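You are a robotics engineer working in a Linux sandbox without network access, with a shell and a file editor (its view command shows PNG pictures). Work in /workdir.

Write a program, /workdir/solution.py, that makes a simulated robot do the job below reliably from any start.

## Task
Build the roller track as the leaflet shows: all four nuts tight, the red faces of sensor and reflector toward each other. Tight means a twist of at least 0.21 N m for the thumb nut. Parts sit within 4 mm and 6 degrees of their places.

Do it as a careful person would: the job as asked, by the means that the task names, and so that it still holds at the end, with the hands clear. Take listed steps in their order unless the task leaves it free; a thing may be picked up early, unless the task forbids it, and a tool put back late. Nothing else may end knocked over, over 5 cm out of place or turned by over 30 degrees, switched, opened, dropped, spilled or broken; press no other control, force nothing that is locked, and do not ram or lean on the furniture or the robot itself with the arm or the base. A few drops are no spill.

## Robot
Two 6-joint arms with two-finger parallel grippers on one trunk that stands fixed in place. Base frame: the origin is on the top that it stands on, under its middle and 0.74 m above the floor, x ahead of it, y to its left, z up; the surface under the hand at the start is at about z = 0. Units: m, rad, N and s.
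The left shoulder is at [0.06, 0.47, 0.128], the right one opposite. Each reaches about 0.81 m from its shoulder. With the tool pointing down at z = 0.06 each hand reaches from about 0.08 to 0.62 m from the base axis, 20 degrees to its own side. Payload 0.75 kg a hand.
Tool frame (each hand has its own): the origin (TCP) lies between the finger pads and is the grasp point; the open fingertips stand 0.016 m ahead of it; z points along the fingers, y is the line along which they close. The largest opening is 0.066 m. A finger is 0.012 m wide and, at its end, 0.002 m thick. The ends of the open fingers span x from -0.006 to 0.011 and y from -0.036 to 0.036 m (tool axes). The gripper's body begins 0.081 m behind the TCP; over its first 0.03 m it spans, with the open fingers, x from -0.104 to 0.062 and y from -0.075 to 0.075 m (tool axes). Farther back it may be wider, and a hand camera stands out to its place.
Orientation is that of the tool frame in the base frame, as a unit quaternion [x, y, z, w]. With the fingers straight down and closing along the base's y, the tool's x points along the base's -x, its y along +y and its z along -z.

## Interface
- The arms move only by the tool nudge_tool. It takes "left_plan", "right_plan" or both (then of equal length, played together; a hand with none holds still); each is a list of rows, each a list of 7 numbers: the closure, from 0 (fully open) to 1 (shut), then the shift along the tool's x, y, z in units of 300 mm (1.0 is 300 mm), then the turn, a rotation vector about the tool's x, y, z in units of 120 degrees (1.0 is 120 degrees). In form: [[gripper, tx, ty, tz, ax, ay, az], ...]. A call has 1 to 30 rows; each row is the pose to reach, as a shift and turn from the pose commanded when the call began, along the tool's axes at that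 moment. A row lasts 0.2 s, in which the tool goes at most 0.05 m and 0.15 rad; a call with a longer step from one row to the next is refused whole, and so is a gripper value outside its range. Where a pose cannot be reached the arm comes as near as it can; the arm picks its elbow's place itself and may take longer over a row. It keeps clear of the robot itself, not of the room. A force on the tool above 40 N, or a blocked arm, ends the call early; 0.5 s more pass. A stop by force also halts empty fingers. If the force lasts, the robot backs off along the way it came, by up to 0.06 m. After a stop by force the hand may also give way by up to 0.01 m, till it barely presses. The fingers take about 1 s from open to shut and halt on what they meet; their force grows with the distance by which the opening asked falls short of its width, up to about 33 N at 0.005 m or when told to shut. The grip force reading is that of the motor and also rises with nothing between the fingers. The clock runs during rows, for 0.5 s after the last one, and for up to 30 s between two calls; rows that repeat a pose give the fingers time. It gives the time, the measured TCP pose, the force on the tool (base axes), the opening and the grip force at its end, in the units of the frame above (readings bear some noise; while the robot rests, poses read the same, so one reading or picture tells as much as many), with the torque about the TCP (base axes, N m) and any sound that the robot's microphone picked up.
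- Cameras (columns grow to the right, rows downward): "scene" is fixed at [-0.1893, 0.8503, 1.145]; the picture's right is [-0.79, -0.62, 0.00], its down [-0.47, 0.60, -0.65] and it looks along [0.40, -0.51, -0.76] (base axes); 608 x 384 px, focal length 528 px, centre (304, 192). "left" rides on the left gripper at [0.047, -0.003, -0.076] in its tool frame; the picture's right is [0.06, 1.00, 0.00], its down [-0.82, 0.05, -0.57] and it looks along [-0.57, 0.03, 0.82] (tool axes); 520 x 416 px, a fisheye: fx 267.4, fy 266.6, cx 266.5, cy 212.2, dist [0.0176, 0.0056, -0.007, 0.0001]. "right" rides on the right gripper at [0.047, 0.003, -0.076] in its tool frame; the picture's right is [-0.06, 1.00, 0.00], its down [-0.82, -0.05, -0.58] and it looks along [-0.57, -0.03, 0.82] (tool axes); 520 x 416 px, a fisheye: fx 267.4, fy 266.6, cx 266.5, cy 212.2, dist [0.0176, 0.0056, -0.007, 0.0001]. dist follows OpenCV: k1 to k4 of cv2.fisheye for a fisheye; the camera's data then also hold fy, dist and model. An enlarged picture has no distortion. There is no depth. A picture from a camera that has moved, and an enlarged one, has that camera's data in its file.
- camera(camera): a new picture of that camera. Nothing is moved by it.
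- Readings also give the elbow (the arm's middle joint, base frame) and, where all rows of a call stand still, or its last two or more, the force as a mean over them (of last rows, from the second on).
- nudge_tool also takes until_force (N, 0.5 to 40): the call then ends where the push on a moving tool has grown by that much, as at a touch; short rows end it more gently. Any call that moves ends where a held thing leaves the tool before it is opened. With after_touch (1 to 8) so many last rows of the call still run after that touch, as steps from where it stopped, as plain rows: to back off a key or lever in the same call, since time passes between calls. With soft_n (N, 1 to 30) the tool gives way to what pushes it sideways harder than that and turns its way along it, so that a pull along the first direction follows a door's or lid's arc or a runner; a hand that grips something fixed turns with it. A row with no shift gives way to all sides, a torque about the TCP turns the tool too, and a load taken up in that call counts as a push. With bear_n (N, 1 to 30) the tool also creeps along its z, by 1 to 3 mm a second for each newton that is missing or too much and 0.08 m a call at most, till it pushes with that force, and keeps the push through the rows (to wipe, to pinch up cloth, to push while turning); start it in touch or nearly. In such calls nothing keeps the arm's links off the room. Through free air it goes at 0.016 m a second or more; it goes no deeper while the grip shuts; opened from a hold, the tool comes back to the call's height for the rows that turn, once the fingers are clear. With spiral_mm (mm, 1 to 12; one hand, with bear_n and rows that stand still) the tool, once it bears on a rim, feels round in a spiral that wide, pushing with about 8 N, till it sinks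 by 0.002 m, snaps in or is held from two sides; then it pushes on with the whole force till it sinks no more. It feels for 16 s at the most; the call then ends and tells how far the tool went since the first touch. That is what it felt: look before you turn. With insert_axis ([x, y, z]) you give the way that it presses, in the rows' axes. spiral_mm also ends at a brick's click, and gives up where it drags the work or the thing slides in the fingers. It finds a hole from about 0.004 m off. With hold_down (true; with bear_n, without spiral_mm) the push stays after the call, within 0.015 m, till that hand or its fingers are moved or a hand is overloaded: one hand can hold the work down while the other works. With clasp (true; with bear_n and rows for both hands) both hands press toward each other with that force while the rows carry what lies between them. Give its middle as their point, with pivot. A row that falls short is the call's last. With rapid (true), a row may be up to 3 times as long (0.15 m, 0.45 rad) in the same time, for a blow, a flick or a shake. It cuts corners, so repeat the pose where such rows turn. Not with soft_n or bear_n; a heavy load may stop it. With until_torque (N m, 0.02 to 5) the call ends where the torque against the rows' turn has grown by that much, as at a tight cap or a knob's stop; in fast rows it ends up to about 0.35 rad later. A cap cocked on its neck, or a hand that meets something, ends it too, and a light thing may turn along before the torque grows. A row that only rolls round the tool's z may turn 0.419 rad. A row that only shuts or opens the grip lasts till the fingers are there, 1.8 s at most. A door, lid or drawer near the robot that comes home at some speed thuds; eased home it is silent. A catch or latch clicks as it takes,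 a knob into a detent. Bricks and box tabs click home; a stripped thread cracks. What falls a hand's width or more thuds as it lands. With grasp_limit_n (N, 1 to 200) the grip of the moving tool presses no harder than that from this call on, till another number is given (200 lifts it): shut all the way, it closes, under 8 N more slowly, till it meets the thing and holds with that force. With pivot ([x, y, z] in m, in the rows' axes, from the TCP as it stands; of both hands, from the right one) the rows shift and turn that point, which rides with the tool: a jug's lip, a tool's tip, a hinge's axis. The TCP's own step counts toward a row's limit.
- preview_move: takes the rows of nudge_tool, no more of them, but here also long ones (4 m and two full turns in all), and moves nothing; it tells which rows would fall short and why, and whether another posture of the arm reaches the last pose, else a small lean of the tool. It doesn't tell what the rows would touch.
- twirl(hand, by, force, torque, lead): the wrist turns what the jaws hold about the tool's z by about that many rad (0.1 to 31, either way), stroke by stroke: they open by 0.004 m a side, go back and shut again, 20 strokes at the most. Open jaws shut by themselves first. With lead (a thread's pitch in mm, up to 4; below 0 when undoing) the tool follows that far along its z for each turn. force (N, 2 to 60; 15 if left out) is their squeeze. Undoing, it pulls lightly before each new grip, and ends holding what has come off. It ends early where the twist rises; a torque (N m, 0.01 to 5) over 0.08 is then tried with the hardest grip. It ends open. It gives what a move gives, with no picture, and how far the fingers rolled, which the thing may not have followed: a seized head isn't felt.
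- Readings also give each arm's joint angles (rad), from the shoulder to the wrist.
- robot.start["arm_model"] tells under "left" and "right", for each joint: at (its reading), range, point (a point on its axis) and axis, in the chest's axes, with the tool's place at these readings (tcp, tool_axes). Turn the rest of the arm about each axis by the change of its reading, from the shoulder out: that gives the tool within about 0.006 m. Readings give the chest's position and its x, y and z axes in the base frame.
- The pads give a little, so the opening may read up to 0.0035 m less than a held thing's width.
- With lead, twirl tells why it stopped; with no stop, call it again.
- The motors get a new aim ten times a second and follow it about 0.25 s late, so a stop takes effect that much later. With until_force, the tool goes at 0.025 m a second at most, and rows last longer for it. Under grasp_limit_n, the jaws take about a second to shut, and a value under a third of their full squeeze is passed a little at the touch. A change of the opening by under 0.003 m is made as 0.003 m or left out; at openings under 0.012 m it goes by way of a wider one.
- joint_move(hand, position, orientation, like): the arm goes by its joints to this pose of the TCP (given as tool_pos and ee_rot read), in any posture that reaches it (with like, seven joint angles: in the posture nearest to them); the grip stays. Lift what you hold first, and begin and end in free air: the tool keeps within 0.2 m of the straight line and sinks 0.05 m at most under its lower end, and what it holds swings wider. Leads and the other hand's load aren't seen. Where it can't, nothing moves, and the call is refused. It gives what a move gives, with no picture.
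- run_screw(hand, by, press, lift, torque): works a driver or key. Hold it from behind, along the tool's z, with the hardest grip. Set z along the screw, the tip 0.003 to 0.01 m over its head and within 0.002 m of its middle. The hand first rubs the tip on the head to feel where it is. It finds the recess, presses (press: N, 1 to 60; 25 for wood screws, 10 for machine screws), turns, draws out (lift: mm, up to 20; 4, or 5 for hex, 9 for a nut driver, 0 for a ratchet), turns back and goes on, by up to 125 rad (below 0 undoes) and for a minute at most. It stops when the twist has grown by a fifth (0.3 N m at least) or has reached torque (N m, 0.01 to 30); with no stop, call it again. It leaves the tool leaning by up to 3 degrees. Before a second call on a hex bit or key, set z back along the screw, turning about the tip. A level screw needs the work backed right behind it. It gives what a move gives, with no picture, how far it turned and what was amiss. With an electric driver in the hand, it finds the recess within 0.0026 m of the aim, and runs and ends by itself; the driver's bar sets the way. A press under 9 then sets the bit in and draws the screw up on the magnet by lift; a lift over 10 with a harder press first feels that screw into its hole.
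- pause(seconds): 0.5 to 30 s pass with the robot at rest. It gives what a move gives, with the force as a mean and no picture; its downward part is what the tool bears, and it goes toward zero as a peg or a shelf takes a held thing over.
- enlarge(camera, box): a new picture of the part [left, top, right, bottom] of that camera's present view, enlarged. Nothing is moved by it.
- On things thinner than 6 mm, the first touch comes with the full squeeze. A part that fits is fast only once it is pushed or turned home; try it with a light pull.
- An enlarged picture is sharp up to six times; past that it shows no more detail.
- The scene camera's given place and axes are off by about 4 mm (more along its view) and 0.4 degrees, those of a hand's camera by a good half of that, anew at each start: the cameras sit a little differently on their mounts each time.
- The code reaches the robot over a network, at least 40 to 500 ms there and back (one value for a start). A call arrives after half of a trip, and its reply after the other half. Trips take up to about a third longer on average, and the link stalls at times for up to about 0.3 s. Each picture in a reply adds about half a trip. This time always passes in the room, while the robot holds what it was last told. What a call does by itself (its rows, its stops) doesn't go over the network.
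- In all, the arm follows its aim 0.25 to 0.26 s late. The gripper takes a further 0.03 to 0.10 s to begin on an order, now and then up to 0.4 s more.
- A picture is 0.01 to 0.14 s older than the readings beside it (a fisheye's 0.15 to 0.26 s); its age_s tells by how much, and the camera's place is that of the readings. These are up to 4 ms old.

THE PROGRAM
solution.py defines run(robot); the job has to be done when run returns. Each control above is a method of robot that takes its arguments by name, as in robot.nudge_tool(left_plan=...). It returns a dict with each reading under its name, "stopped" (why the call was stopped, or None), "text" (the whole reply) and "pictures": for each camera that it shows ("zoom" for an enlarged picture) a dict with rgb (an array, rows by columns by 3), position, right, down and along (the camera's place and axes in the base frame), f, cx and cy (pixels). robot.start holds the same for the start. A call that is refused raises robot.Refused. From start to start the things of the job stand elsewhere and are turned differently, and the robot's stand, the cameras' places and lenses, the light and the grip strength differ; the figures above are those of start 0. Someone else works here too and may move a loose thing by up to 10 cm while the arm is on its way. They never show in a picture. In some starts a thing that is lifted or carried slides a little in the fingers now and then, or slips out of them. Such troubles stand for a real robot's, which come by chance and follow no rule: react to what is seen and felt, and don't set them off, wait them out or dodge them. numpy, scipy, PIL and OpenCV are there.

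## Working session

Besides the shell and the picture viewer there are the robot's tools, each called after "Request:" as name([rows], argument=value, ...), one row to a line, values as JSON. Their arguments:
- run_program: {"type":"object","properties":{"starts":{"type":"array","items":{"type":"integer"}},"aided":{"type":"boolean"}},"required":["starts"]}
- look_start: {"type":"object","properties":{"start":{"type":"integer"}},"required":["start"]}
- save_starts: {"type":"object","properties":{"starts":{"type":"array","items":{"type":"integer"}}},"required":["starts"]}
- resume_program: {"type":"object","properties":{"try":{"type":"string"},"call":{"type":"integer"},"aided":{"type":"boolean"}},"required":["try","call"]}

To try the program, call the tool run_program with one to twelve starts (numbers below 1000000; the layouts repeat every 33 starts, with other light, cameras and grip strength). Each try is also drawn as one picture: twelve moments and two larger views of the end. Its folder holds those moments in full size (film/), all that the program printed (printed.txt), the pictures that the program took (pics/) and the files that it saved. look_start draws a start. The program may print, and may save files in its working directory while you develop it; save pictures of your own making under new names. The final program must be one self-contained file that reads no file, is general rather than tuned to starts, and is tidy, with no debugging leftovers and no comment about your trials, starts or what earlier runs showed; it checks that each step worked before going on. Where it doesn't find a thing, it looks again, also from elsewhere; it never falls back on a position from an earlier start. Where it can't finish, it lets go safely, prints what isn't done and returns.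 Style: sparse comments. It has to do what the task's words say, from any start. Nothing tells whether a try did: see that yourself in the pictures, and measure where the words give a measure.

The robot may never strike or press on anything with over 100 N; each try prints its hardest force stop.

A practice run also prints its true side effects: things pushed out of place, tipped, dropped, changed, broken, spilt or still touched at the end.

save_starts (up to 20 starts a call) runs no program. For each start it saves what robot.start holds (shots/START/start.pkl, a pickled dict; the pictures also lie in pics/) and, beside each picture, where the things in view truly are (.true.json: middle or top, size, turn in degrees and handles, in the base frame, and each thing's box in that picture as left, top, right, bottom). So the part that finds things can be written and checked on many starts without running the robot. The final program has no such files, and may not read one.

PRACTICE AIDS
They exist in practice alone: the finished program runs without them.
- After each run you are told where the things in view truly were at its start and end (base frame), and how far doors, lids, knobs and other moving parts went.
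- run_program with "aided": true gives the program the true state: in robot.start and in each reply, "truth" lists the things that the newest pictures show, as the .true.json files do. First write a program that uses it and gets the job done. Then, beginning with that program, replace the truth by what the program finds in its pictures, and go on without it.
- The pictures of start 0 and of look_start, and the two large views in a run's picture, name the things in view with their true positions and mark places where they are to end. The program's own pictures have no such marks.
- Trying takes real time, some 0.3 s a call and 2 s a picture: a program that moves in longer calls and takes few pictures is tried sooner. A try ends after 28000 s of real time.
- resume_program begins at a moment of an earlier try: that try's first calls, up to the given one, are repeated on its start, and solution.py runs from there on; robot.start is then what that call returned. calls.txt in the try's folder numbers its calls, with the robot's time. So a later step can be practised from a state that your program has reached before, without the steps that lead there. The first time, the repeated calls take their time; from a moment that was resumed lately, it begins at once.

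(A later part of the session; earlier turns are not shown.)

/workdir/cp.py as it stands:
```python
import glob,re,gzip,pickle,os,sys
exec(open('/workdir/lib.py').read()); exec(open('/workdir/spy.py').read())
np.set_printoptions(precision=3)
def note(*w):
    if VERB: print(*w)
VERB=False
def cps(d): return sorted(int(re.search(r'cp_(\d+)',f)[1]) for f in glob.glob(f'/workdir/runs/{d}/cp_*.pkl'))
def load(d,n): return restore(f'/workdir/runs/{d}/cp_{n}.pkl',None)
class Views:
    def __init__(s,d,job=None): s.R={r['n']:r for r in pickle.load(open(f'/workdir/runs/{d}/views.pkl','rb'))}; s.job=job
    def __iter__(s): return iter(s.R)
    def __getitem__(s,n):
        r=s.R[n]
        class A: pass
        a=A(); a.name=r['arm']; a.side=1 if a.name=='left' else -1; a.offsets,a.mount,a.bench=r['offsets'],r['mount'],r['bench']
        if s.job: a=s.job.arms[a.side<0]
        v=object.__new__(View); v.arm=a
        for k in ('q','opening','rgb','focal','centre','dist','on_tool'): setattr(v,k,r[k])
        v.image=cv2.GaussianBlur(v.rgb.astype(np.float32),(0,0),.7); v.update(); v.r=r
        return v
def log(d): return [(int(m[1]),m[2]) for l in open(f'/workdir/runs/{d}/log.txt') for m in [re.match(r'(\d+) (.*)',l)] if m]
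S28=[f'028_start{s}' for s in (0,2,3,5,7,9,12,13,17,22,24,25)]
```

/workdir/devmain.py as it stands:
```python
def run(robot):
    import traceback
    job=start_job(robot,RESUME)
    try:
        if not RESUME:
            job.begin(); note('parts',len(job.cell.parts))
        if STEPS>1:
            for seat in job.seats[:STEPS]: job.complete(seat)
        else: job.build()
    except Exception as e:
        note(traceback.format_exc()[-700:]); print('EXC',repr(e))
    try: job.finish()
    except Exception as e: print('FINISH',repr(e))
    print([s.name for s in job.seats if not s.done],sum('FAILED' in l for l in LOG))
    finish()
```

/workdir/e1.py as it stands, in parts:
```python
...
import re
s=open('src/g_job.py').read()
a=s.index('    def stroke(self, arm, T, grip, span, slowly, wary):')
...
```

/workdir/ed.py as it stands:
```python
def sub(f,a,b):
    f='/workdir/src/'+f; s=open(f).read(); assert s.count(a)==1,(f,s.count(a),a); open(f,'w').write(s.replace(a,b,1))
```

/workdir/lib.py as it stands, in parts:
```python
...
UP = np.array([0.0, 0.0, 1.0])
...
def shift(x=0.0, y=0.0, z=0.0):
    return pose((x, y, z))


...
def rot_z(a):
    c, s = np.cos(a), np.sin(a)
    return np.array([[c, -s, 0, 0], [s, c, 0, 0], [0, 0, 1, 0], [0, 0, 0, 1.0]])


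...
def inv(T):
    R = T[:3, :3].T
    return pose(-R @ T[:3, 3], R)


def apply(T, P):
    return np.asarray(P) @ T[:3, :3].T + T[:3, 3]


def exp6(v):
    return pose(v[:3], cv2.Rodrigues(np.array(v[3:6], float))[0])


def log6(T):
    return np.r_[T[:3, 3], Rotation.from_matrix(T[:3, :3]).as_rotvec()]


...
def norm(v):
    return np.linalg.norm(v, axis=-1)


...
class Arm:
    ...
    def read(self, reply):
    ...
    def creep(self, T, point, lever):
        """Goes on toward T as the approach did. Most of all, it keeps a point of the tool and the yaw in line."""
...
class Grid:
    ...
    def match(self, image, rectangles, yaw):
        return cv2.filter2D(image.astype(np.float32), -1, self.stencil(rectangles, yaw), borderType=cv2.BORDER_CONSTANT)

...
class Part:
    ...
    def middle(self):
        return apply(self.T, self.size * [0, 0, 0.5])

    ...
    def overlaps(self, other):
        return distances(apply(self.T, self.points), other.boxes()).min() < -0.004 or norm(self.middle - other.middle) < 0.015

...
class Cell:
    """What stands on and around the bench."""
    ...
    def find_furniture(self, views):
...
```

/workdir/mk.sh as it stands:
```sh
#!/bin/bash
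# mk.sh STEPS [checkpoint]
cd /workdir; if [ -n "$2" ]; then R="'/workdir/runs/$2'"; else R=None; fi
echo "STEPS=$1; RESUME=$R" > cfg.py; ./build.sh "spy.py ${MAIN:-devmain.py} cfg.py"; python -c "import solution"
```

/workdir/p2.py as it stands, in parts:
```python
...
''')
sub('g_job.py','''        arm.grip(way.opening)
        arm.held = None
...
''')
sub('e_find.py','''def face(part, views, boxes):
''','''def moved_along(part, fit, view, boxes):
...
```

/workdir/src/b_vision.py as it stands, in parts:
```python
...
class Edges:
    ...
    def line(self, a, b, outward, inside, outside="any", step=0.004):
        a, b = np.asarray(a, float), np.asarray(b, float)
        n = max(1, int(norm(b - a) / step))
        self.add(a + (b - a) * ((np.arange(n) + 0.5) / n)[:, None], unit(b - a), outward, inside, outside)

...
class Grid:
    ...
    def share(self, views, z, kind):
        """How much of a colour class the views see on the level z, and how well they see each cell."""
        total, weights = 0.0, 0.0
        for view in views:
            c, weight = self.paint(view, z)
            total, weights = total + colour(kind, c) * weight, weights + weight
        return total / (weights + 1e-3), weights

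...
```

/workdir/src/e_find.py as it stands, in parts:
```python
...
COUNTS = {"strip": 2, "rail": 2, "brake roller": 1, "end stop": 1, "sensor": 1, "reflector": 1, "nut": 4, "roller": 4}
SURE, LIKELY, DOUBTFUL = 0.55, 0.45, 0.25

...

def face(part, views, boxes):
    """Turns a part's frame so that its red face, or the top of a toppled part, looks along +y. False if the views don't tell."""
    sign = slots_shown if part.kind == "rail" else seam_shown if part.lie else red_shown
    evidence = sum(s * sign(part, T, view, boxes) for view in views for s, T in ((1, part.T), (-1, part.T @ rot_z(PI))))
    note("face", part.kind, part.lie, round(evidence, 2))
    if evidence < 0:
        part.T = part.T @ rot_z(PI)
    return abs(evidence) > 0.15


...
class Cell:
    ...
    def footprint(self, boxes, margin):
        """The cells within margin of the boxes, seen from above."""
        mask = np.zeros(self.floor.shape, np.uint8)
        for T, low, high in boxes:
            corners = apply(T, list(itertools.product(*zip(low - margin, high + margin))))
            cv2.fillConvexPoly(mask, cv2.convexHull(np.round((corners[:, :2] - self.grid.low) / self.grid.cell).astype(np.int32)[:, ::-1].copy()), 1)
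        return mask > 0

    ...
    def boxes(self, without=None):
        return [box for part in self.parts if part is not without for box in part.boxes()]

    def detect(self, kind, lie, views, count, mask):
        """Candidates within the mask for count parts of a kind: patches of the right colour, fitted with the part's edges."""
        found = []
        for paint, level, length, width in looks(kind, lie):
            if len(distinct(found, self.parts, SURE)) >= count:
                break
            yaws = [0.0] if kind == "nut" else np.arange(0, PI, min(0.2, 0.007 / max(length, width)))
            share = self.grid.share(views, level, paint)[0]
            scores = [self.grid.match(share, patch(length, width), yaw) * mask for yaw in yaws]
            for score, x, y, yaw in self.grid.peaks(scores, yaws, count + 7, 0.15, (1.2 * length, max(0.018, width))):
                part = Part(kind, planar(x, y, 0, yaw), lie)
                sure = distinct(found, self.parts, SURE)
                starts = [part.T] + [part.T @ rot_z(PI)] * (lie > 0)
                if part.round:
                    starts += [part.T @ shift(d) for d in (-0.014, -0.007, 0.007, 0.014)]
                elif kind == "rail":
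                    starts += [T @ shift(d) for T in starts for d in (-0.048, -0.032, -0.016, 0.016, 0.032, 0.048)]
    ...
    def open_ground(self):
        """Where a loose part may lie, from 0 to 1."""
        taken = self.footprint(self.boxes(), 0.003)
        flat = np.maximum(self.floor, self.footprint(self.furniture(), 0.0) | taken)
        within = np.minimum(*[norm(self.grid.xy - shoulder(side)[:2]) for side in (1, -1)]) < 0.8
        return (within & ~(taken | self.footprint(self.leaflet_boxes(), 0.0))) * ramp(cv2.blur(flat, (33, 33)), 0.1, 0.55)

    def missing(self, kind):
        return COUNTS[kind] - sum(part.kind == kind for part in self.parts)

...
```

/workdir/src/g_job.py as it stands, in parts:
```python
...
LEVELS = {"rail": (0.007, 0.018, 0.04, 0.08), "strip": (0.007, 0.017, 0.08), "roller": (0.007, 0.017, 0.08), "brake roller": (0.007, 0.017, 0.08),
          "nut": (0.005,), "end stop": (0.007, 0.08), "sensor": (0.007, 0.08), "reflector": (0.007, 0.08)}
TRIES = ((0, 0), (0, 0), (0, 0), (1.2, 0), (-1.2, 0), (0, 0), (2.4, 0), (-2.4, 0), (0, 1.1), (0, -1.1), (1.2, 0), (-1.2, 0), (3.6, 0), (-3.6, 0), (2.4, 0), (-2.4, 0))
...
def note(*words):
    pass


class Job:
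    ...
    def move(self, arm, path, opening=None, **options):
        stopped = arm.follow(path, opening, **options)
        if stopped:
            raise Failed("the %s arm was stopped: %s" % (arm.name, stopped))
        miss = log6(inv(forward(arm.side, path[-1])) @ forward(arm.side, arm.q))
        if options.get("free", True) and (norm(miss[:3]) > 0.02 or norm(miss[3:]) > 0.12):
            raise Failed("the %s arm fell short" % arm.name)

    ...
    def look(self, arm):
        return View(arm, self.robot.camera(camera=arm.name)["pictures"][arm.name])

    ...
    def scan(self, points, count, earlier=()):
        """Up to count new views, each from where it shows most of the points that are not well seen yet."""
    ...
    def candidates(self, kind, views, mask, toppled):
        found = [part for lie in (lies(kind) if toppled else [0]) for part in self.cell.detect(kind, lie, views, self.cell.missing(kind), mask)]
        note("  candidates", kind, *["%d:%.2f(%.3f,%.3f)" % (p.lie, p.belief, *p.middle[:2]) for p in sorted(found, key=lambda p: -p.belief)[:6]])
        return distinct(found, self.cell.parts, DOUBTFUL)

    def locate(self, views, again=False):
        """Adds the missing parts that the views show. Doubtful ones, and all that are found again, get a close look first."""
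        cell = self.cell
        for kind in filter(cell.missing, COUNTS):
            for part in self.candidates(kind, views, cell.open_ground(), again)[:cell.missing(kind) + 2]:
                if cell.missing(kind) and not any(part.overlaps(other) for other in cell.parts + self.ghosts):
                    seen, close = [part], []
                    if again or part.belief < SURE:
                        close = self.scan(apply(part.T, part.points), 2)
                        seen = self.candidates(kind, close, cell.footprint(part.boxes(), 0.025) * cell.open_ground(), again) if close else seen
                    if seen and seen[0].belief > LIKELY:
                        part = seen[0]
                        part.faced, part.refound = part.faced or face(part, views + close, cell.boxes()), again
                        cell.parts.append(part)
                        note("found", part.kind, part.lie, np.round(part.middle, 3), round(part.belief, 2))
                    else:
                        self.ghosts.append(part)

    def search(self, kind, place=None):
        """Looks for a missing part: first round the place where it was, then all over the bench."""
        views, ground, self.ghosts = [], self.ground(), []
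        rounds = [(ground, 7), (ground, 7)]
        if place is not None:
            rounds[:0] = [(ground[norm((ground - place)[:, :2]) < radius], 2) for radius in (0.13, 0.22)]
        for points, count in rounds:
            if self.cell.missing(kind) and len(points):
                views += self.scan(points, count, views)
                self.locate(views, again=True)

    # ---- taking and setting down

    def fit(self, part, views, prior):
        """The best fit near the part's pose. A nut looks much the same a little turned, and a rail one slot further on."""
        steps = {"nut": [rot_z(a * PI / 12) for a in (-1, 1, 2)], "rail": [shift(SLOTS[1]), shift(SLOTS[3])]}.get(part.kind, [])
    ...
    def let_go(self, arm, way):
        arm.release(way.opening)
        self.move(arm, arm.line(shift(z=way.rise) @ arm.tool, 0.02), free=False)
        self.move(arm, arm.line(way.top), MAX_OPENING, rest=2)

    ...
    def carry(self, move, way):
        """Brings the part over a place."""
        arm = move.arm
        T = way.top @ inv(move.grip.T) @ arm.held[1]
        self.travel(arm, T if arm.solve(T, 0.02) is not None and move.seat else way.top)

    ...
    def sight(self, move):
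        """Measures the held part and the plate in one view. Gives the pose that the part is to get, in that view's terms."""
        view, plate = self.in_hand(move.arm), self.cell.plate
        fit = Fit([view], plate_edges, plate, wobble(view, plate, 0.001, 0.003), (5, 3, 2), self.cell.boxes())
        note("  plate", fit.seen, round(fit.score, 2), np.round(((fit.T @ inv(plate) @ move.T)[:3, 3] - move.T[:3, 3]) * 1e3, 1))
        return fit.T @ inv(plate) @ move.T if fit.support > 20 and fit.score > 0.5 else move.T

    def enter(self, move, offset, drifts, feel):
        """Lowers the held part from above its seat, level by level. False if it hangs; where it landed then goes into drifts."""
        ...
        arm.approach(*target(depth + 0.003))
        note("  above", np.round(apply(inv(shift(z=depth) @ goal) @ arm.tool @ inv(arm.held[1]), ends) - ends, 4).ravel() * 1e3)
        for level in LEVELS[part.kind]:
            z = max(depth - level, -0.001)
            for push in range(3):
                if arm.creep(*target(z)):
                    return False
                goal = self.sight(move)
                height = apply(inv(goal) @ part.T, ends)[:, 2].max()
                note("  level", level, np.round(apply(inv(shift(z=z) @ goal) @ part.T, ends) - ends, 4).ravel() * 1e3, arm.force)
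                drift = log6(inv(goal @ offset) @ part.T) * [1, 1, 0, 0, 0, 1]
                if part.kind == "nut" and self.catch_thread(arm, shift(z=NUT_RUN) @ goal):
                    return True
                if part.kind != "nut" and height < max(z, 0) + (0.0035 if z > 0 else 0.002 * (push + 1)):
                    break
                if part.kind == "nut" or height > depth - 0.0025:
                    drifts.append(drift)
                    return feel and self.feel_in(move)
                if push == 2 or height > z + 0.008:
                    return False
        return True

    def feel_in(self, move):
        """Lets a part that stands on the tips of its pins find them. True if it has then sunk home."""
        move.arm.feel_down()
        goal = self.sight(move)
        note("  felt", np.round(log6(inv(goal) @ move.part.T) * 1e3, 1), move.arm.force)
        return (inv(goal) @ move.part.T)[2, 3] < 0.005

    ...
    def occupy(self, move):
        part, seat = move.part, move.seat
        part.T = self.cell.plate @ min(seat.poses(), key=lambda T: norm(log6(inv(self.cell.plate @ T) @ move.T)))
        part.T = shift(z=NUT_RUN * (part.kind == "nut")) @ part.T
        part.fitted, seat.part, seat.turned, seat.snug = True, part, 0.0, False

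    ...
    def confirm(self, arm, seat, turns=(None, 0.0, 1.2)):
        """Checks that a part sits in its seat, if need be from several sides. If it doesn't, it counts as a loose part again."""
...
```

```bash
cd /workdir; cat > t104.py <<'E'
import glob,re,numpy as np,collections
C=collections.Counter()
for d in sorted(glob.glob('runs/03[2349]_start*')):
    if '033_start20' in d: continue
    try: L=[l.rstrip() for l in open(d+'/log.txt')]
    except: continue
    kind=None; last=None
    for i,l in enumerate(L):
        m=re.match(r'(\d+) == (\w+) (.*) ->',l)
        if m: kind=m[3]; last=None; C[kind,'moves']+=1
        m=re.match(r'(\d+)\s+level ([\d.]+) \[(.*?)\] \[(.*?)\]',l)
        if m: last=m
        if ('above' in l or 'FAILED' in l) and last:
            v=np.array(last[3].split(),float); lv=float(last[2])*1e3
            eng=lv-v[[2,5]]
            c='deep' if lv>7 else 'one' if eng.max()>6 else 'hang'
            C[kind,c]+=1
            if kind in('rail','strip') and c!='hang': print(d[5:],kind,last[1],c,lv,v,'engaged',eng.round(0),last[4],'JAM'*('FAILED' in l))
            last=None
        if 'confirm' in l: last=None
print(sorted(C.items()))
E
python t104.py
```

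```text
032_start0 rail 81 deep 18.0 [-0.3 -0.7  6.3 -0.3 -0.8  6. ] engaged [12. 12.]  3.5 -0.8 15.3 
032_start1 strip 443 deep 17.0 [ 0.9 -1.  13.   0.9 -1.1 13.1] engaged [4. 4.] -3.9 11.5 19.6 
032_start1 strip 469 deep 17.0 [ 0.7 -1.2 12.8  0.7 -1.5 13. ] engaged [4. 4.] -3.2 13.3 24.2 
032_start12 rail 103 deep 18.0 [-0.1 -1.3  6.4 -0.1 -0.8  5.2] engaged [12. 13.]  1.9 -0.5 15.7 
032_start13 strip 361 deep 17.0 [-3.4 -0.7 13.7 -3.4 -0.2 12.6] engaged [3. 4.]  0.6 -1.8 27.7 
032_start8 rail 107 deep 18.0 [ 0.2 -1.3  6.6  0.2 -1.4  6.1] engaged [11. 12.]  5.3 -0.9 14.8 
032_start8 rail 121 deep 18.0 [ 0.2 -1.2  6.5  0.2 -1.3  6.2] engaged [12. 12.]  1.9  0.8 16.  
033_start14 strip 357 one 7.0 [-0.5  0.8 -4.4 -0.3  3.   3.6] engaged [11.  3.] -4.3  4.3  2.7 
033_start18 rail 116 one 7.0 [-0.3 -0.1 -1.9 -0.2 -1.9  5.7] engaged [9. 1.] -4.7  6.8  0.6 
033_start19 rail 117 deep 18.0 [-0.2 -1.   4.7 -0.2 -1.   5.8] engaged [13. 12.]  4.4  0.6 14.  
033_start19 rail 129 one 7.0 [ 0.1  1.6  4.4  0.2  0.4 -3.1] engaged [ 3. 10.] 1.7 0.3 2.5 
033_start19 strip 402 deep 17.0 [-0.   1.  13.  -0.   0.7 13.3] engaged [4. 4.]  1.9 -1.3 19.5 
033_start23 rail 179 deep 18.0 [ 0.1 -1.   6.4  0.1 -0.9  6.6] engaged [12. 11.]  0.5 -0.9 16.8 
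033_start27 rail 122 deep 18.0 [-0.5 -0.9  6.6 -0.5 -0.4  4.2] engaged [11. 14.]  3.6  0.  14.7 
034_start18 rail 120 deep 18.0 [-0.3 -1.   7.6 -0.3 -0.9  6.7] engaged [10. 11.]  2.3 -0.4 15.9 
034_start18 strip 341 deep 17.0 [ 0.1 -0.2  4.6  0.1 -0.2  4.2] engaged [12. 13.] -1.5  3.6 14.4 
034_start22 strip 394 deep 17.0 [-0.8 -0.2  8.  -0.8 -0.   4.6] engaged [ 9. 12.]  1.6 -0.8  7.7 
034_start25 rail 120 deep 18.0 [ 0.1 -0.8  6.4  0.1 -0.7  6.5] engaged [12. 12.]  0.6 -2.7 17.9 
034_start30 rail 101 deep 18.0 [ 0.3 -0.6  5.7  0.3 -0.4  6.7] engaged [12. 11.]  2.6 -0.8 15.4 
034_start30 rail 115 deep 18.0 [ 0.6 -1.1  7.3  0.6 -0.8  7.4] engaged [11. 11.]  2.3 -2.7 16.5 
034_start31 rail 169 deep 18.0 [-1.2  0.6  9.3 -1.1  1.2  4.6] engaged [ 9. 13.]  1.4 -1.6 14.6 JAM
039_start34 rail 153 deep 18.0 [-0.3 -0.   3.5 -0.3  0.5  4.6] engaged [14. 13.]  0.   1.3 13.6 
039_start34 strip 417 deep 17.0 [-2.8 -0.5 13.1 -2.8 -2.2 13.1] engaged [4. 4.]  1.6 -1.8 17.6 
039_start34 strip 427 deep 17.0 [ 0.4 -0.8 12.5  0.4 -1.  12.7] engaged [4. 4.] -0.5  4.4 19.9 
039_start34 strip 437 deep 17.0 [-3.4 -1.2 13.1 -3.4 -1.6 13.2] engaged [4. 4.]  1.9 -2.  17.4 
039_start36 rail 117 one 7.0 [-0.1 -0.1 -9.1  0.5  1.6  7.9] engaged [16. -1.] 10.5  8.6  1.2 JAM
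039_start36 strip 456 one 7.0 [ 1.6 -1.3  4.7  1.9 -0.  -5.9] engaged [ 2. 13.]  5.3 -9.8  7.2 
039_start37 rail 169 deep 18.0 [ 0.3 -0.8  5.   0.3 -0.   3.8] engaged [13. 14.]  0.2  1.3 17.  
039_start42 rail 102 one 7.0 [-1.1 -1.2 -2.7 -0.9  1.   4.6] engaged [10.  2.] 2.5 1.8 3.5 
039_start42 rail 126 one 7.0 [-0.5  0.   5.8 -0.4 -1.2  0.7] engaged [1. 6.] 0.1 0.7 2.8 
039_start44 rail 147 deep 18.0 [ 0.2 -0.4  4.8  0.2  0.2  3.8] engaged [13. 14.]  1.   0.3 14.6 
039_start44 rail 169 one 7.0 [ 0.5  0.5 -6.1  0.7  2.3  3.9] engaged [13.  3.]  0.9 -1.5  2.1 
039_start45 rail 103 deep 18.0 [-0.  -1.1  6.8  0.  -0.8  4.3] engaged [11. 14.]  2.2  1.2 16.2 
039_start47 rail 129 deep 18.0 [0.7 0.4 5.8 0.7 0.1 5.7] engaged [12. 12.]  4.1 -1.6 14.9 
[(('brake roller', 'deep'), 3), (('brake roller', 'moves'), 53), (('end stop', 'hang'), 19), (('end stop', 'moves'), 90), (('nut', 'hang'), 121), (('nut', 'moves'), 261), (('rail', 'deep'), 17), (('rail', 'hang'), 55), (('rail', 'moves'), 102), (('rail', 'one'), 6), (('reflector', 'hang'), 13), (('reflector', 'moves'), 85), (('reflector', 'one'), 1), (('roller', 'deep'), 4), (('roller', 'hang'), 1), (('roller', 'moves'), 266), (('roller', 'one'), 3), (('sensor', 'hang'), 15), (('sensor', 'moves'), 86), (('strip', 'deep'), 9), (('strip', 'hang'), 70), (('strip', 'moves'), 114), (('strip', 'one'), 2)]
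```

```bash
cd /workdir; cat > e6.py <<'E'
from ed import sub
sub('g_job.py','''                height = apply(inv(goal) @ part.T, ends)[:, 2].max()
''','''                lowest, height = np.sort(apply(inv(goal) @ part.T, ends)[:, 2])
''')
sub('g_job.py','''                if part.kind == "nut" or height > depth - 0.0025:
                    drifts.append(drift)
                    return feel and self.feel_in(move)
                if push == 2 or height > z + 0.008:
                    return False
        return True
''','''                hangs = part.kind == "nut" or height > depth - 0.0025
                if hangs or push == 2 or height > z + 0.008:
                    if part.kind in ("rail", "strip") and lowest < depth - 0.006 and self.work_in(move, goal, z):
                        break
                    drifts += [drift] * int(hangs)
                    return hangs and feel and self.feel_in(move)
        return True

    def work_in(self, move, goal, z):
        """A long part that has caught on its studs may jam if it is lifted. It is eased toward their middle and pressed down to z."""
        arm, part, grip = move.arm, move.part, move.arm.held[1]
        for gain in (0.5, 1, 1.5, 2, 2.5):
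            error = log6(inv(goal) @ part.T)
            if norm(error[:2]) > 0.004:
                break
            for level in (error[2] + 0.002, z):
                self.move(arm, arm.line(shift(z=level) @ goal @ exp6(-gain * error * [1, 1, 0, 0, 0, 1]) @ grip, 0.004), free=False, rest=2)
            goal = self.sight(move)
            ends = apply(inv(goal) @ part.T, np.outer([1, -1], [0.125, 0, 0]))
            note("  worked", np.round((ends - np.outer([1, -1], [0.125, 0, 0]) - z * UP) * 1e3, 1).ravel(), arm.force)
            if ends[:, 2].max() < z + 0.0035:
                arm.aim = arm.q
                return True
        return False
''')
# detection
sub('e_find.py','''            share = self.grid.share(views, level, paint)[0]
''','''            share = self.grid.share(views, level, paint)[0] ** (1 if kind in ("rail", "roller") else 2)
''')
sub('e_find.py','''def face(part, views, boxes):''','''def face(part, views, boxes, enough=0.15):''')
sub('e_find.py','''    return abs(evidence) > 0.15
''','''    return abs(evidence) > enough
''')
E
python e6.py; cat > exp11.py <<'E'
def _insert(self, move, plain=Job.insert):
    arm, part = move.arm, move.part
    if part.kind != "rail": return plain(self, move)
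    self.carry(move, move.put)
    keep = LEVELS["rail"]; depth = move.seat.mouth - move.T[2, 3]
    ends = np.outer([1, -1], [0.125, 0, 0])
    drifts = [np.zeros(6)]
    try:
        LEVELS["rail"] = (0.007,)
        for i in range(6):
            s, e = (1, -1)[i % 2], (1, -1)[i // 2 % 2]
            offset = shift(e * .125) @ rot_z(s * .009) @ shift(-e * .125) if i >= 3 else np.eye(4)
            note("TEST", i)
            if self.enter(move, offset @ exp6(-np.mean(drifts, axis=0) * (i < 3)), drifts, False) and i < 3:
                goal = self.sight(move); z = depth - .018
                for k in range(2):
                    arm.creep(shift(z=z) @ goal @ shift(y=s * .002) @ arm.held[1], inv(arm.held[1])[:3, 3], .14) if k else self.move(arm, arm.line(shift(z=z) @ goal @ shift(y=s * .002) @ arm.held[1], .004), free=False)
                    arm.aim = arm.q
                goal = self.sight(move)
                h = apply(inv(shift(z=z) @ goal) @ part.T, ends) - ends
                note("  pressed", np.round(h * 1e3, 1).ravel(), arm.force)
                if h[:, 2].max() > .0035: note("  result", self.work_in(move, goal, z))
    finally: LEVELS["rail"] = keep
    note("TEST plain")
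    drifts = [np.zeros(6)]
    for i, (x, y) in enumerate(TRIES):
        if self.enter(move, shift(x / 1000, y / 1000) @ exp6(-np.mean(drifts, axis=0)), drifts, False): break
    self.occupy(move); self.let_go(arm, move.put); self.confirm(arm, move.seat)
Job.insert = _insert
E
sed -n 120,215p src/b_vision.py
```

```text
        n = max(1, int(norm(b - a) / step))
        self.add(a + (b - a) * ((np.arange(n) + 0.5) / n)[:, None], unit(b - a), outward, inside, outside)

    def polygon(self, corners, z, inside, outside="any", step=0.004):
        corners = np.c_[corners, np.full(len(corners), z)]
        for a, b in zip(corners, np.roll(corners, -1, 0)):
            self.line(a, b, np.cross(unit(b - a), UP), inside, outside, step)

    def box(self, eye, low, high, inside, outside="any", step=0.004, rounding=0.0003):
        """The silhouette of a box with rounded edges as seen from eye."""
        ends = np.array([np.add(low, rounding), np.subtract(high, rounding)])
        for i, j, k in ((0, 1, 2), (1, 2, 0), (2, 0, 1)):
            for m, n in itertools.product((0, 1), repeat=2):
                if ((eye[j] - ends[m, j]) * (2 * m - 1) > 0) != ((eye[k] - ends[n, k]) * (2 * n - 1) > 0):
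                    line = ends.copy()
                    line[:, j], line[:, k] = ends[m, j], ends[n, k]
                    outward = unit(np.cross(line[1] - line[0], eye - line[0]))
                    outward *= np.sign(outward[j] * (2 * m - 1) + outward[k] * (2 * n - 1))
                    self.line(*(line + rounding * outward), outward, inside, outside, step)

    def rod(self, eye, a, b, radius, inside, outside="any", step=0.004):
        """The two long silhouettes of a cylinder."""
        along = unit(b - a)
        toward = eye - a - along * ((eye - a) @ along)
        lean = min(radius / norm(toward), 1.0)
        for s in (1, -1):
            outward = unit(toward) * lean + s * np.cross(along, unit(toward)) * np.sqrt(1 - lean ** 2)
            self.line(a + radius * outward, b + radius * outward, outward, inside, outside, step)

    def hole(self, centre, radius, count=10, axis=UP):
        a = np.arange(count) * 2 * PI / count
        outward = np.outer(np.cos(a), [1, 0, 0]) + np.outer(np.sin(a), np.cross(axis, [1, 0, 0]))
        self.add(centre + radius * outward, np.cross(axis, outward), outward, "dark")

    def arrays(self):
        points, along, outward = (np.concatenate([p[i] for p in self.parts]) for i in range(3))
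        cues = np.concatenate([[p[3] + " " + p[4]] * len(p[0]) for p in self.parts])
        return points, along, outward, cues


def hidden(eye, points, boxes):
    """Which points lie behind one of the boxes (pose, low corner, high corner), seen from eye."""
    behind = np.zeros(len(points), bool)
    for T, low, high in boxes:
        back = inv(T)
        start = apply(back, eye)
        way = apply(back, points) - start
        way[np.abs(way) < 1e-9] = 1e-9
        a, b = (low - start) / way, (high - start) / way
        enter, leave = np.minimum(a, b).max(1), np.maximum(a, b).min(1)
        behind |= (enter < leave) & (enter > 0) & (enter < 0.995)
    return behind


def trace(view, edges, T, reach, boxes=()):
    """Searches across each visible model edge. Gives points, pixels found, normals and their quality."""
    points, along, outward, cues = edges(apply(inv(T), view.T[:3, 3])).arrays()
    uv = view.project(apply(T, points))
    keep = view.sees(uv)
    keep[keep] = ~hidden(view.T[:3, 3], apply(T, points[keep]), boxes)
    points, along, outward, cues, uv = points[keep], along[keep], outward[keep], cues[keep], uv[keep]
    tangent = unit(view.project(apply(T, points + along * 1e-4)) - uv)
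    normal = tangent[:, ::-1] * [1, -1]
    normal *= np.where(((view.project(apply(T, points + outward * 1e-4)) - uv) * normal).sum(1) < 0, -1, 1)[:, None]
    step, pad = 0.5, 5
    s = np.arange(-int(reach / step) - pad, int(reach / step) + pad + 1) * step
    line = uv[:, None] + s[:, None] * normal[:, None]
    c = sum(view.colours(line + k * tangent[:, None]) for k in (-1.2, 0, 1.2)) / 3
    change = norm(c[:, pad + 2:2 - pad] - c[:, pad - 2:-2 - pad])
    ridge = norm(2 * c[:, pad:-pad] - c[:, pad + 3:3 - pad] - c[:, pad - 3:-3 - pad])
    fits = np.zeros_like(change)
    for cue in np.unique(cues):
        inside, outside = cue.split()
        rows = cues == cue
        inner, outer = c[rows, :-2 * pad], c[rows, 2 * pad:]
        if inside == "light":
            fits[rows] = ramp(tones(inner)[2] - tones(outer)[2], 0.05, 0.25)
        elif inside == "dark":
            fits[rows] = ramp(tones(outer)[2] - tones(inner)[2], 0.05, 0.25)
        elif inside == "seam":
            change[rows] = ridge[rows]
            fits[rows] = ramp(ridge[rows] / (norm(inner - outer) + 0.02), 0.5, 1.5)
        elif inside == "any":
            fits[rows] = ramp(norm(inner - outer) / norm(inner + outer + 0.1), 0.03, 0.1)
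        else:
            fits[rows] = np.maximum(colour(inside, inner) - 0.8 * colour(inside, outer), 0)
        fits[rows] *= colour(outside, outer)
    peak = np.zeros_like(change, bool)
    peak[:, 1:-1] = (change[:, 1:-1] >= change[:, :-2]) & (change[:, 1:-1] > change[:, 2:])
    s, line = s[pad:-pad], line[:, pad:-pad]
    quality = fits * peak * view.sees(line) * ramp(change, 0.02, 0.08)
    best = np.clip((quality * np.sqrt(change) * np.exp(-0.7 * (s / reach) ** 2)).argmax(1), 1, len(s) - 2)
    i = np.arange(len(best))
    a, b, d = change[i, best - 1], change[i, best], change[i, best + 1]
    found = s[best] + step * np.clip((a - d) / (2 * np.minimum(a - 2 * b + d, -1e-6)), -1, 1)
    return points, uv + found[:, None] * normal, normal, quality[i, best]
```

```bash
cd /workdir; cat > e7.py <<'E'
from ed import sub
import re
s=open('src/g_job.py').read()
old=s[s.index('    def locate('):s.index('    def search(')]
new='''    def locate(self, views, again=False):
        """Adds the missing parts that the views show, the clearest first. Doubtful ones, and all that are found again, get a close look."""
        cell, waiting = self.cell, []
        for kind in filter(cell.missing, COUNTS):
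            for part in self.candidates(kind, views, cell.open_ground(), again)[:cell.missing(kind) + 2]:
                if part.belief > CERTAIN and cell.missing(kind) and not again:
                    self.accept(part, views, again)
                else:
                    waiting.append(part)
        for part in sorted(waiting, key=lambda part: -part.belief):
            if cell.missing(part.kind) and not any(part.overlaps(other) for other in cell.parts + self.ghosts):
                close = self.scan(apply(part.T, part.points), 2) if again or part.belief < SURE else []
                seen = self.candidates(part.kind, close, cell.footprint(part.boxes(), 0.025) * cell.open_ground(), again) if close else [part]
                if seen and seen[0].belief > LIKELY:
                    self.accept(seen[0], views + close, again)
                else:
                    self.ghosts.append(part)

    def accept(self, part, views, again):
        part.faced, part.refound = part.faced or face(part, views, self.cell.boxes(), 0.15 if part.lie else 0.5), again
        self.cell.parts.append(part)
        note("found", part.kind, part.lie, np.round(part.middle, 3), round(part.belief, 2))

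'''
sub('g_job.py',old,new)
sub('g_job.py','''                self.locate(views, again=True)

''','''                self.locate(views, again=True)
        if self.cell.missing(kind):  # it may have been taken for something else
            self.cell.parts = [part for part in self.cell.parts if part.fitted or part.belief > CERTAIN]
            self.locate(views, again=True)

''')
sub('e_find.py','SURE, LIKELY, DOUBTFUL = 0.55, 0.45, 0.25','CERTAIN, SURE, LIKELY, DOUBTFUL = 0.65, 0.55, 0.45, 0.25')
E
python e7.py; grep -h "found" runs/039_*/log.txt | awk '{k=$3; if(k=="brake"||k=="end")k=k$4; b=$NF; n[k]++; if(b<.65)m[k]++; if(b<.55)l[k]++} END{for(k in n)print k,n[k],m[k],l[k]}'; grep -n "candidates\|found\|FAILED" runs/039_start46/log.txt | head -40 | cut -c1-160
```

```text
strip 24  
nut 49  
reflector 12 7 
brakeroller 12  
rail 25  
roller 50 15 2
endstop 12  
sensor 12 2 
1:55   candidates strip 0:0.88(0.369,0.350) 0:0.82(0.646,0.380)
2:55 found strip 0 [0.369 0.35  0.008] 0.88
3:55 found strip 0 [0.646 0.38  0.012] 0.82
4:55   candidates rail 0:0.78(0.299,0.294) 0:0.75(0.301,0.219)
5:55 found rail 0 [0.299 0.294 0.021] 0.78
6:55 found rail 0 [0.301 0.219 0.019] 0.75
7:55   candidates brake roller 0:0.90(0.344,-0.295)
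8:55 found brake roller 0 [ 0.344 -0.295  0.024] 0.9
9:55   candidates end stop 0:0.86(0.299,0.451)
10:55 found end stop 0 [0.299 0.451 0.031] 0.86
11:55   candidates sensor 0:0.74(0.419,0.490)
13:55 found sensor 0 [0.419 0.49  0.038] 0.74
14:55   candidates reflector 0:0.42(0.255,0.558) 0:0.38(0.209,-0.532) 0:0.38(0.258,0.727) 0:0.34(0.654,-0.586) 0:0.34(0.525,0.826) 0:0.33(0.546,0.837)
15:59   candidates reflector 0:0.32(0.294,0.550) 0:0.29(0.256,0.558) 0:0.28(0.252,0.593) 0:0.15(0.274,0.542)
16:64   candidates reflector 0:0.56(0.207,-0.538) 0:0.29(0.234,-0.534) 0:0.23(0.211,-0.534) 0:0.19(0.185,-0.532)
18:64 found reflector 0 [ 0.207 -0.538  0.038] 0.56
19:64   candidates nut 0:0.93(0.490,-0.277) 0:0.90(0.521,-0.480) 0:0.86(0.635,-0.317) 0:0.81(0.631,-0.254)
20:64 found nut 0 [ 0.49  -0.277  0.009] 0.93
21:64 found nut 0 [ 0.521 -0.48   0.009] 0.9
22:64 found nut 0 [ 0.635 -0.317  0.009] 0.86
23:64 found nut 0 [ 0.631 -0.254  0.009] 0.81
24:64   candidates roller 0:0.75(0.324,-0.437) 0:0.71(0.270,-0.532) 0:0.70(0.306,-0.075) 0:0.61(0.352,-0.242) 0:0.58(0.269,-0.526) 0:0.53(0.269,-0.525)
25:64 found roller 0 [ 0.324 -0.437  0.024] 0.75
26:64 found roller 0 [ 0.306 -0.075  0.025] 0.7
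27:64 found roller 0 [ 0.352 -0.242  0.024] 0.61
28:69   candidates roller 0:0.17(0.594,0.839) 0:0.13(0.642,0.837) 0:0.13(0.641,0.835) 0:0.08(0.727,0.819) 0:0.06(0.707,0.834)
29:73   candidates roller 0:0.22(0.438,0.780) 0:0.12(0.442,0.797) 0:0.10(0.442,0.786)
30:78   candidates roller 0:0.28(0.516,-0.198) 0:0.19(0.518,-0.126) 0:0.17(0.580,-0.216) 0:0.16(0.515,-0.126) 0:0.14(0.513,-0.125) 0:0.14(0.557,-0.211)
31:99   candidates roller 0:0.63(0.269,-0.532) 0:0.52(0.269,-0.528) 0:0.39(0.268,-0.525) 0:0.27(0.517,-0.130) 0:0.26(0.444,0.799) 0:0.25(0.591,0.839)
172:320   candidates roller 0:0.42(0.313,0.073) 0:0.41(0.709,-0.325) 0:0.40(0.724,-0.343) 0:0.37(0.309,0.125) 0:0.36(0.307,0.119) 0:0.34(0.710,-0.347)
173:325   candidates roller 0:0.10(0.637,-0.360) 0:0.09(0.651,-0.351) 0:0.08(0.624,-0.355) 0:0.05(0.784,-0.222) 0:0.04(0.724,-0.365) 0:0.02(0.756,-0.255)
174:330   candidates roller 0:0.29(0.446,0.775) 0:0.19(0.453,0.776) 0:0.16(0.454,0.775) 0:0.13(0.480,0.828) 0:0.11(0.454,0.660) 0:0.10(0.447,0.661)
175:334   candidates roller 0:0.20(0.600,0.837) 0:0.12(0.624,0.837) 0:0.09(0.520,0.841) 0:0.06(0.734,0.788) 0:0.03(0.682,0.835) 0:0.02(0.531,0.825)
176:350   candidates roller 0:0.76(0.268,-0.532) 0:0.76(0.268,-0.532) 0:0.44(0.268,-0.528) 0:0.31(0.445,0.768) 0:0.30(0.298,0.071) 0:0.29(0.616,0.831)
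177:356   candidates roller 0:0.24(0.260,0.734) 0:0.18(0.245,0.768) 0:0.15(0.225,0.701) 0:0.13(0.255,0.686) 0:0.12(0.246,0.736) 0:0.12(0.251,0.680)
178:356 FAILED a roller was not in sight
179:372   candidates roller 0:0.58(0.366,0.122) 0:0.37(0.270,-0.044) 0:0.36(0.456,-0.583) 0:0.31(0.250,0.793) 0:0.31(0.245,0.796) 0:0.30(0.245,0.795)
180:377   candidates roller 0:0.50(0.341,-0.592) 0:0.11(0.351,-0.611) 0:0.09(0.357,-0.534) 0:0.09(0.590,-0.593) 0:0.09(0.358,-0.534) 0:0.07(0.374,-0.579)
181:377 found roller 0 [ 0.341 -0.592  0.014] 0.5
182:377 FAILED a roller was not in sight
```

```bash
cd /workdir; python - <<'E'
from ed import sub
sub('g_job.py','if part.fitted or part.belief > CERTAIN]','if part.tried or part.belief > CERTAIN]')
E
grep -n "tried" src/*.py | cut -c1-140; MAIN="exp11.py devmain.py" ./mk.sh 2
cat > t105.py <<'E'
exec(open('cp.py').read())
import time
for d in sys.argv[1:]:
    job=load(d,cps(d)[0]); V=Views(d,job); c=job.cell
    n0=[n for n,l in log(d) if 'candidates' in l][0]
    views=[V[n] for n in V if n<=n0]
    true=c.parts; job.cell=Cell(c.plate); job.cell.find_furniture(views); job.ghosts=[]
    asked=[]
    job.scan=lambda p,n,e=(): asked.append(p.mean(0)[:2].round(2)) or []
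    t=time.time(); job.locate(views)
    got=job.cell.parts
    ok=lambda p,qs: any(q.kind==p.kind and norm(p.middle-q.middle)<.008 for q in qs)
    print(d,'%.0fs'%(time.time()-t),'missing',[(p.kind,p.middle[:2].round(2)) for p in true if not ok(p,got)],'extra',[(p.kind,p.middle[:2].round(2),round(p.belief,2)) for p in got if not ok(p,true)],
          'low',['%s %.2f'%(p.kind[:3],p.belief) for p in got if p.belief<.65],'unfaced',[p.kind[:3] for p in got if not p.faced],'asked',len(asked),flush=True)
E
(timeout 1500 python t105.py $(ls runs | grep ^039) > o105.txt 2>&1 &)
```

```text
src/d_parts.py:30:        self.tried = []
src/f_plan.py:278:                way.cost += part.tried.count((arm, grip))
src/g_job.py:3:# How far below the mouth of its seat a part is checked on its way down, and the offsets (mm) with which it is tried.
src/g_job.py:219:            self.cell.parts = [part for part in self.cell.parts if part.tried or part.belief > CERTAIN]
src/g_job.py:276:        part.tried.append((arm, grip))
```

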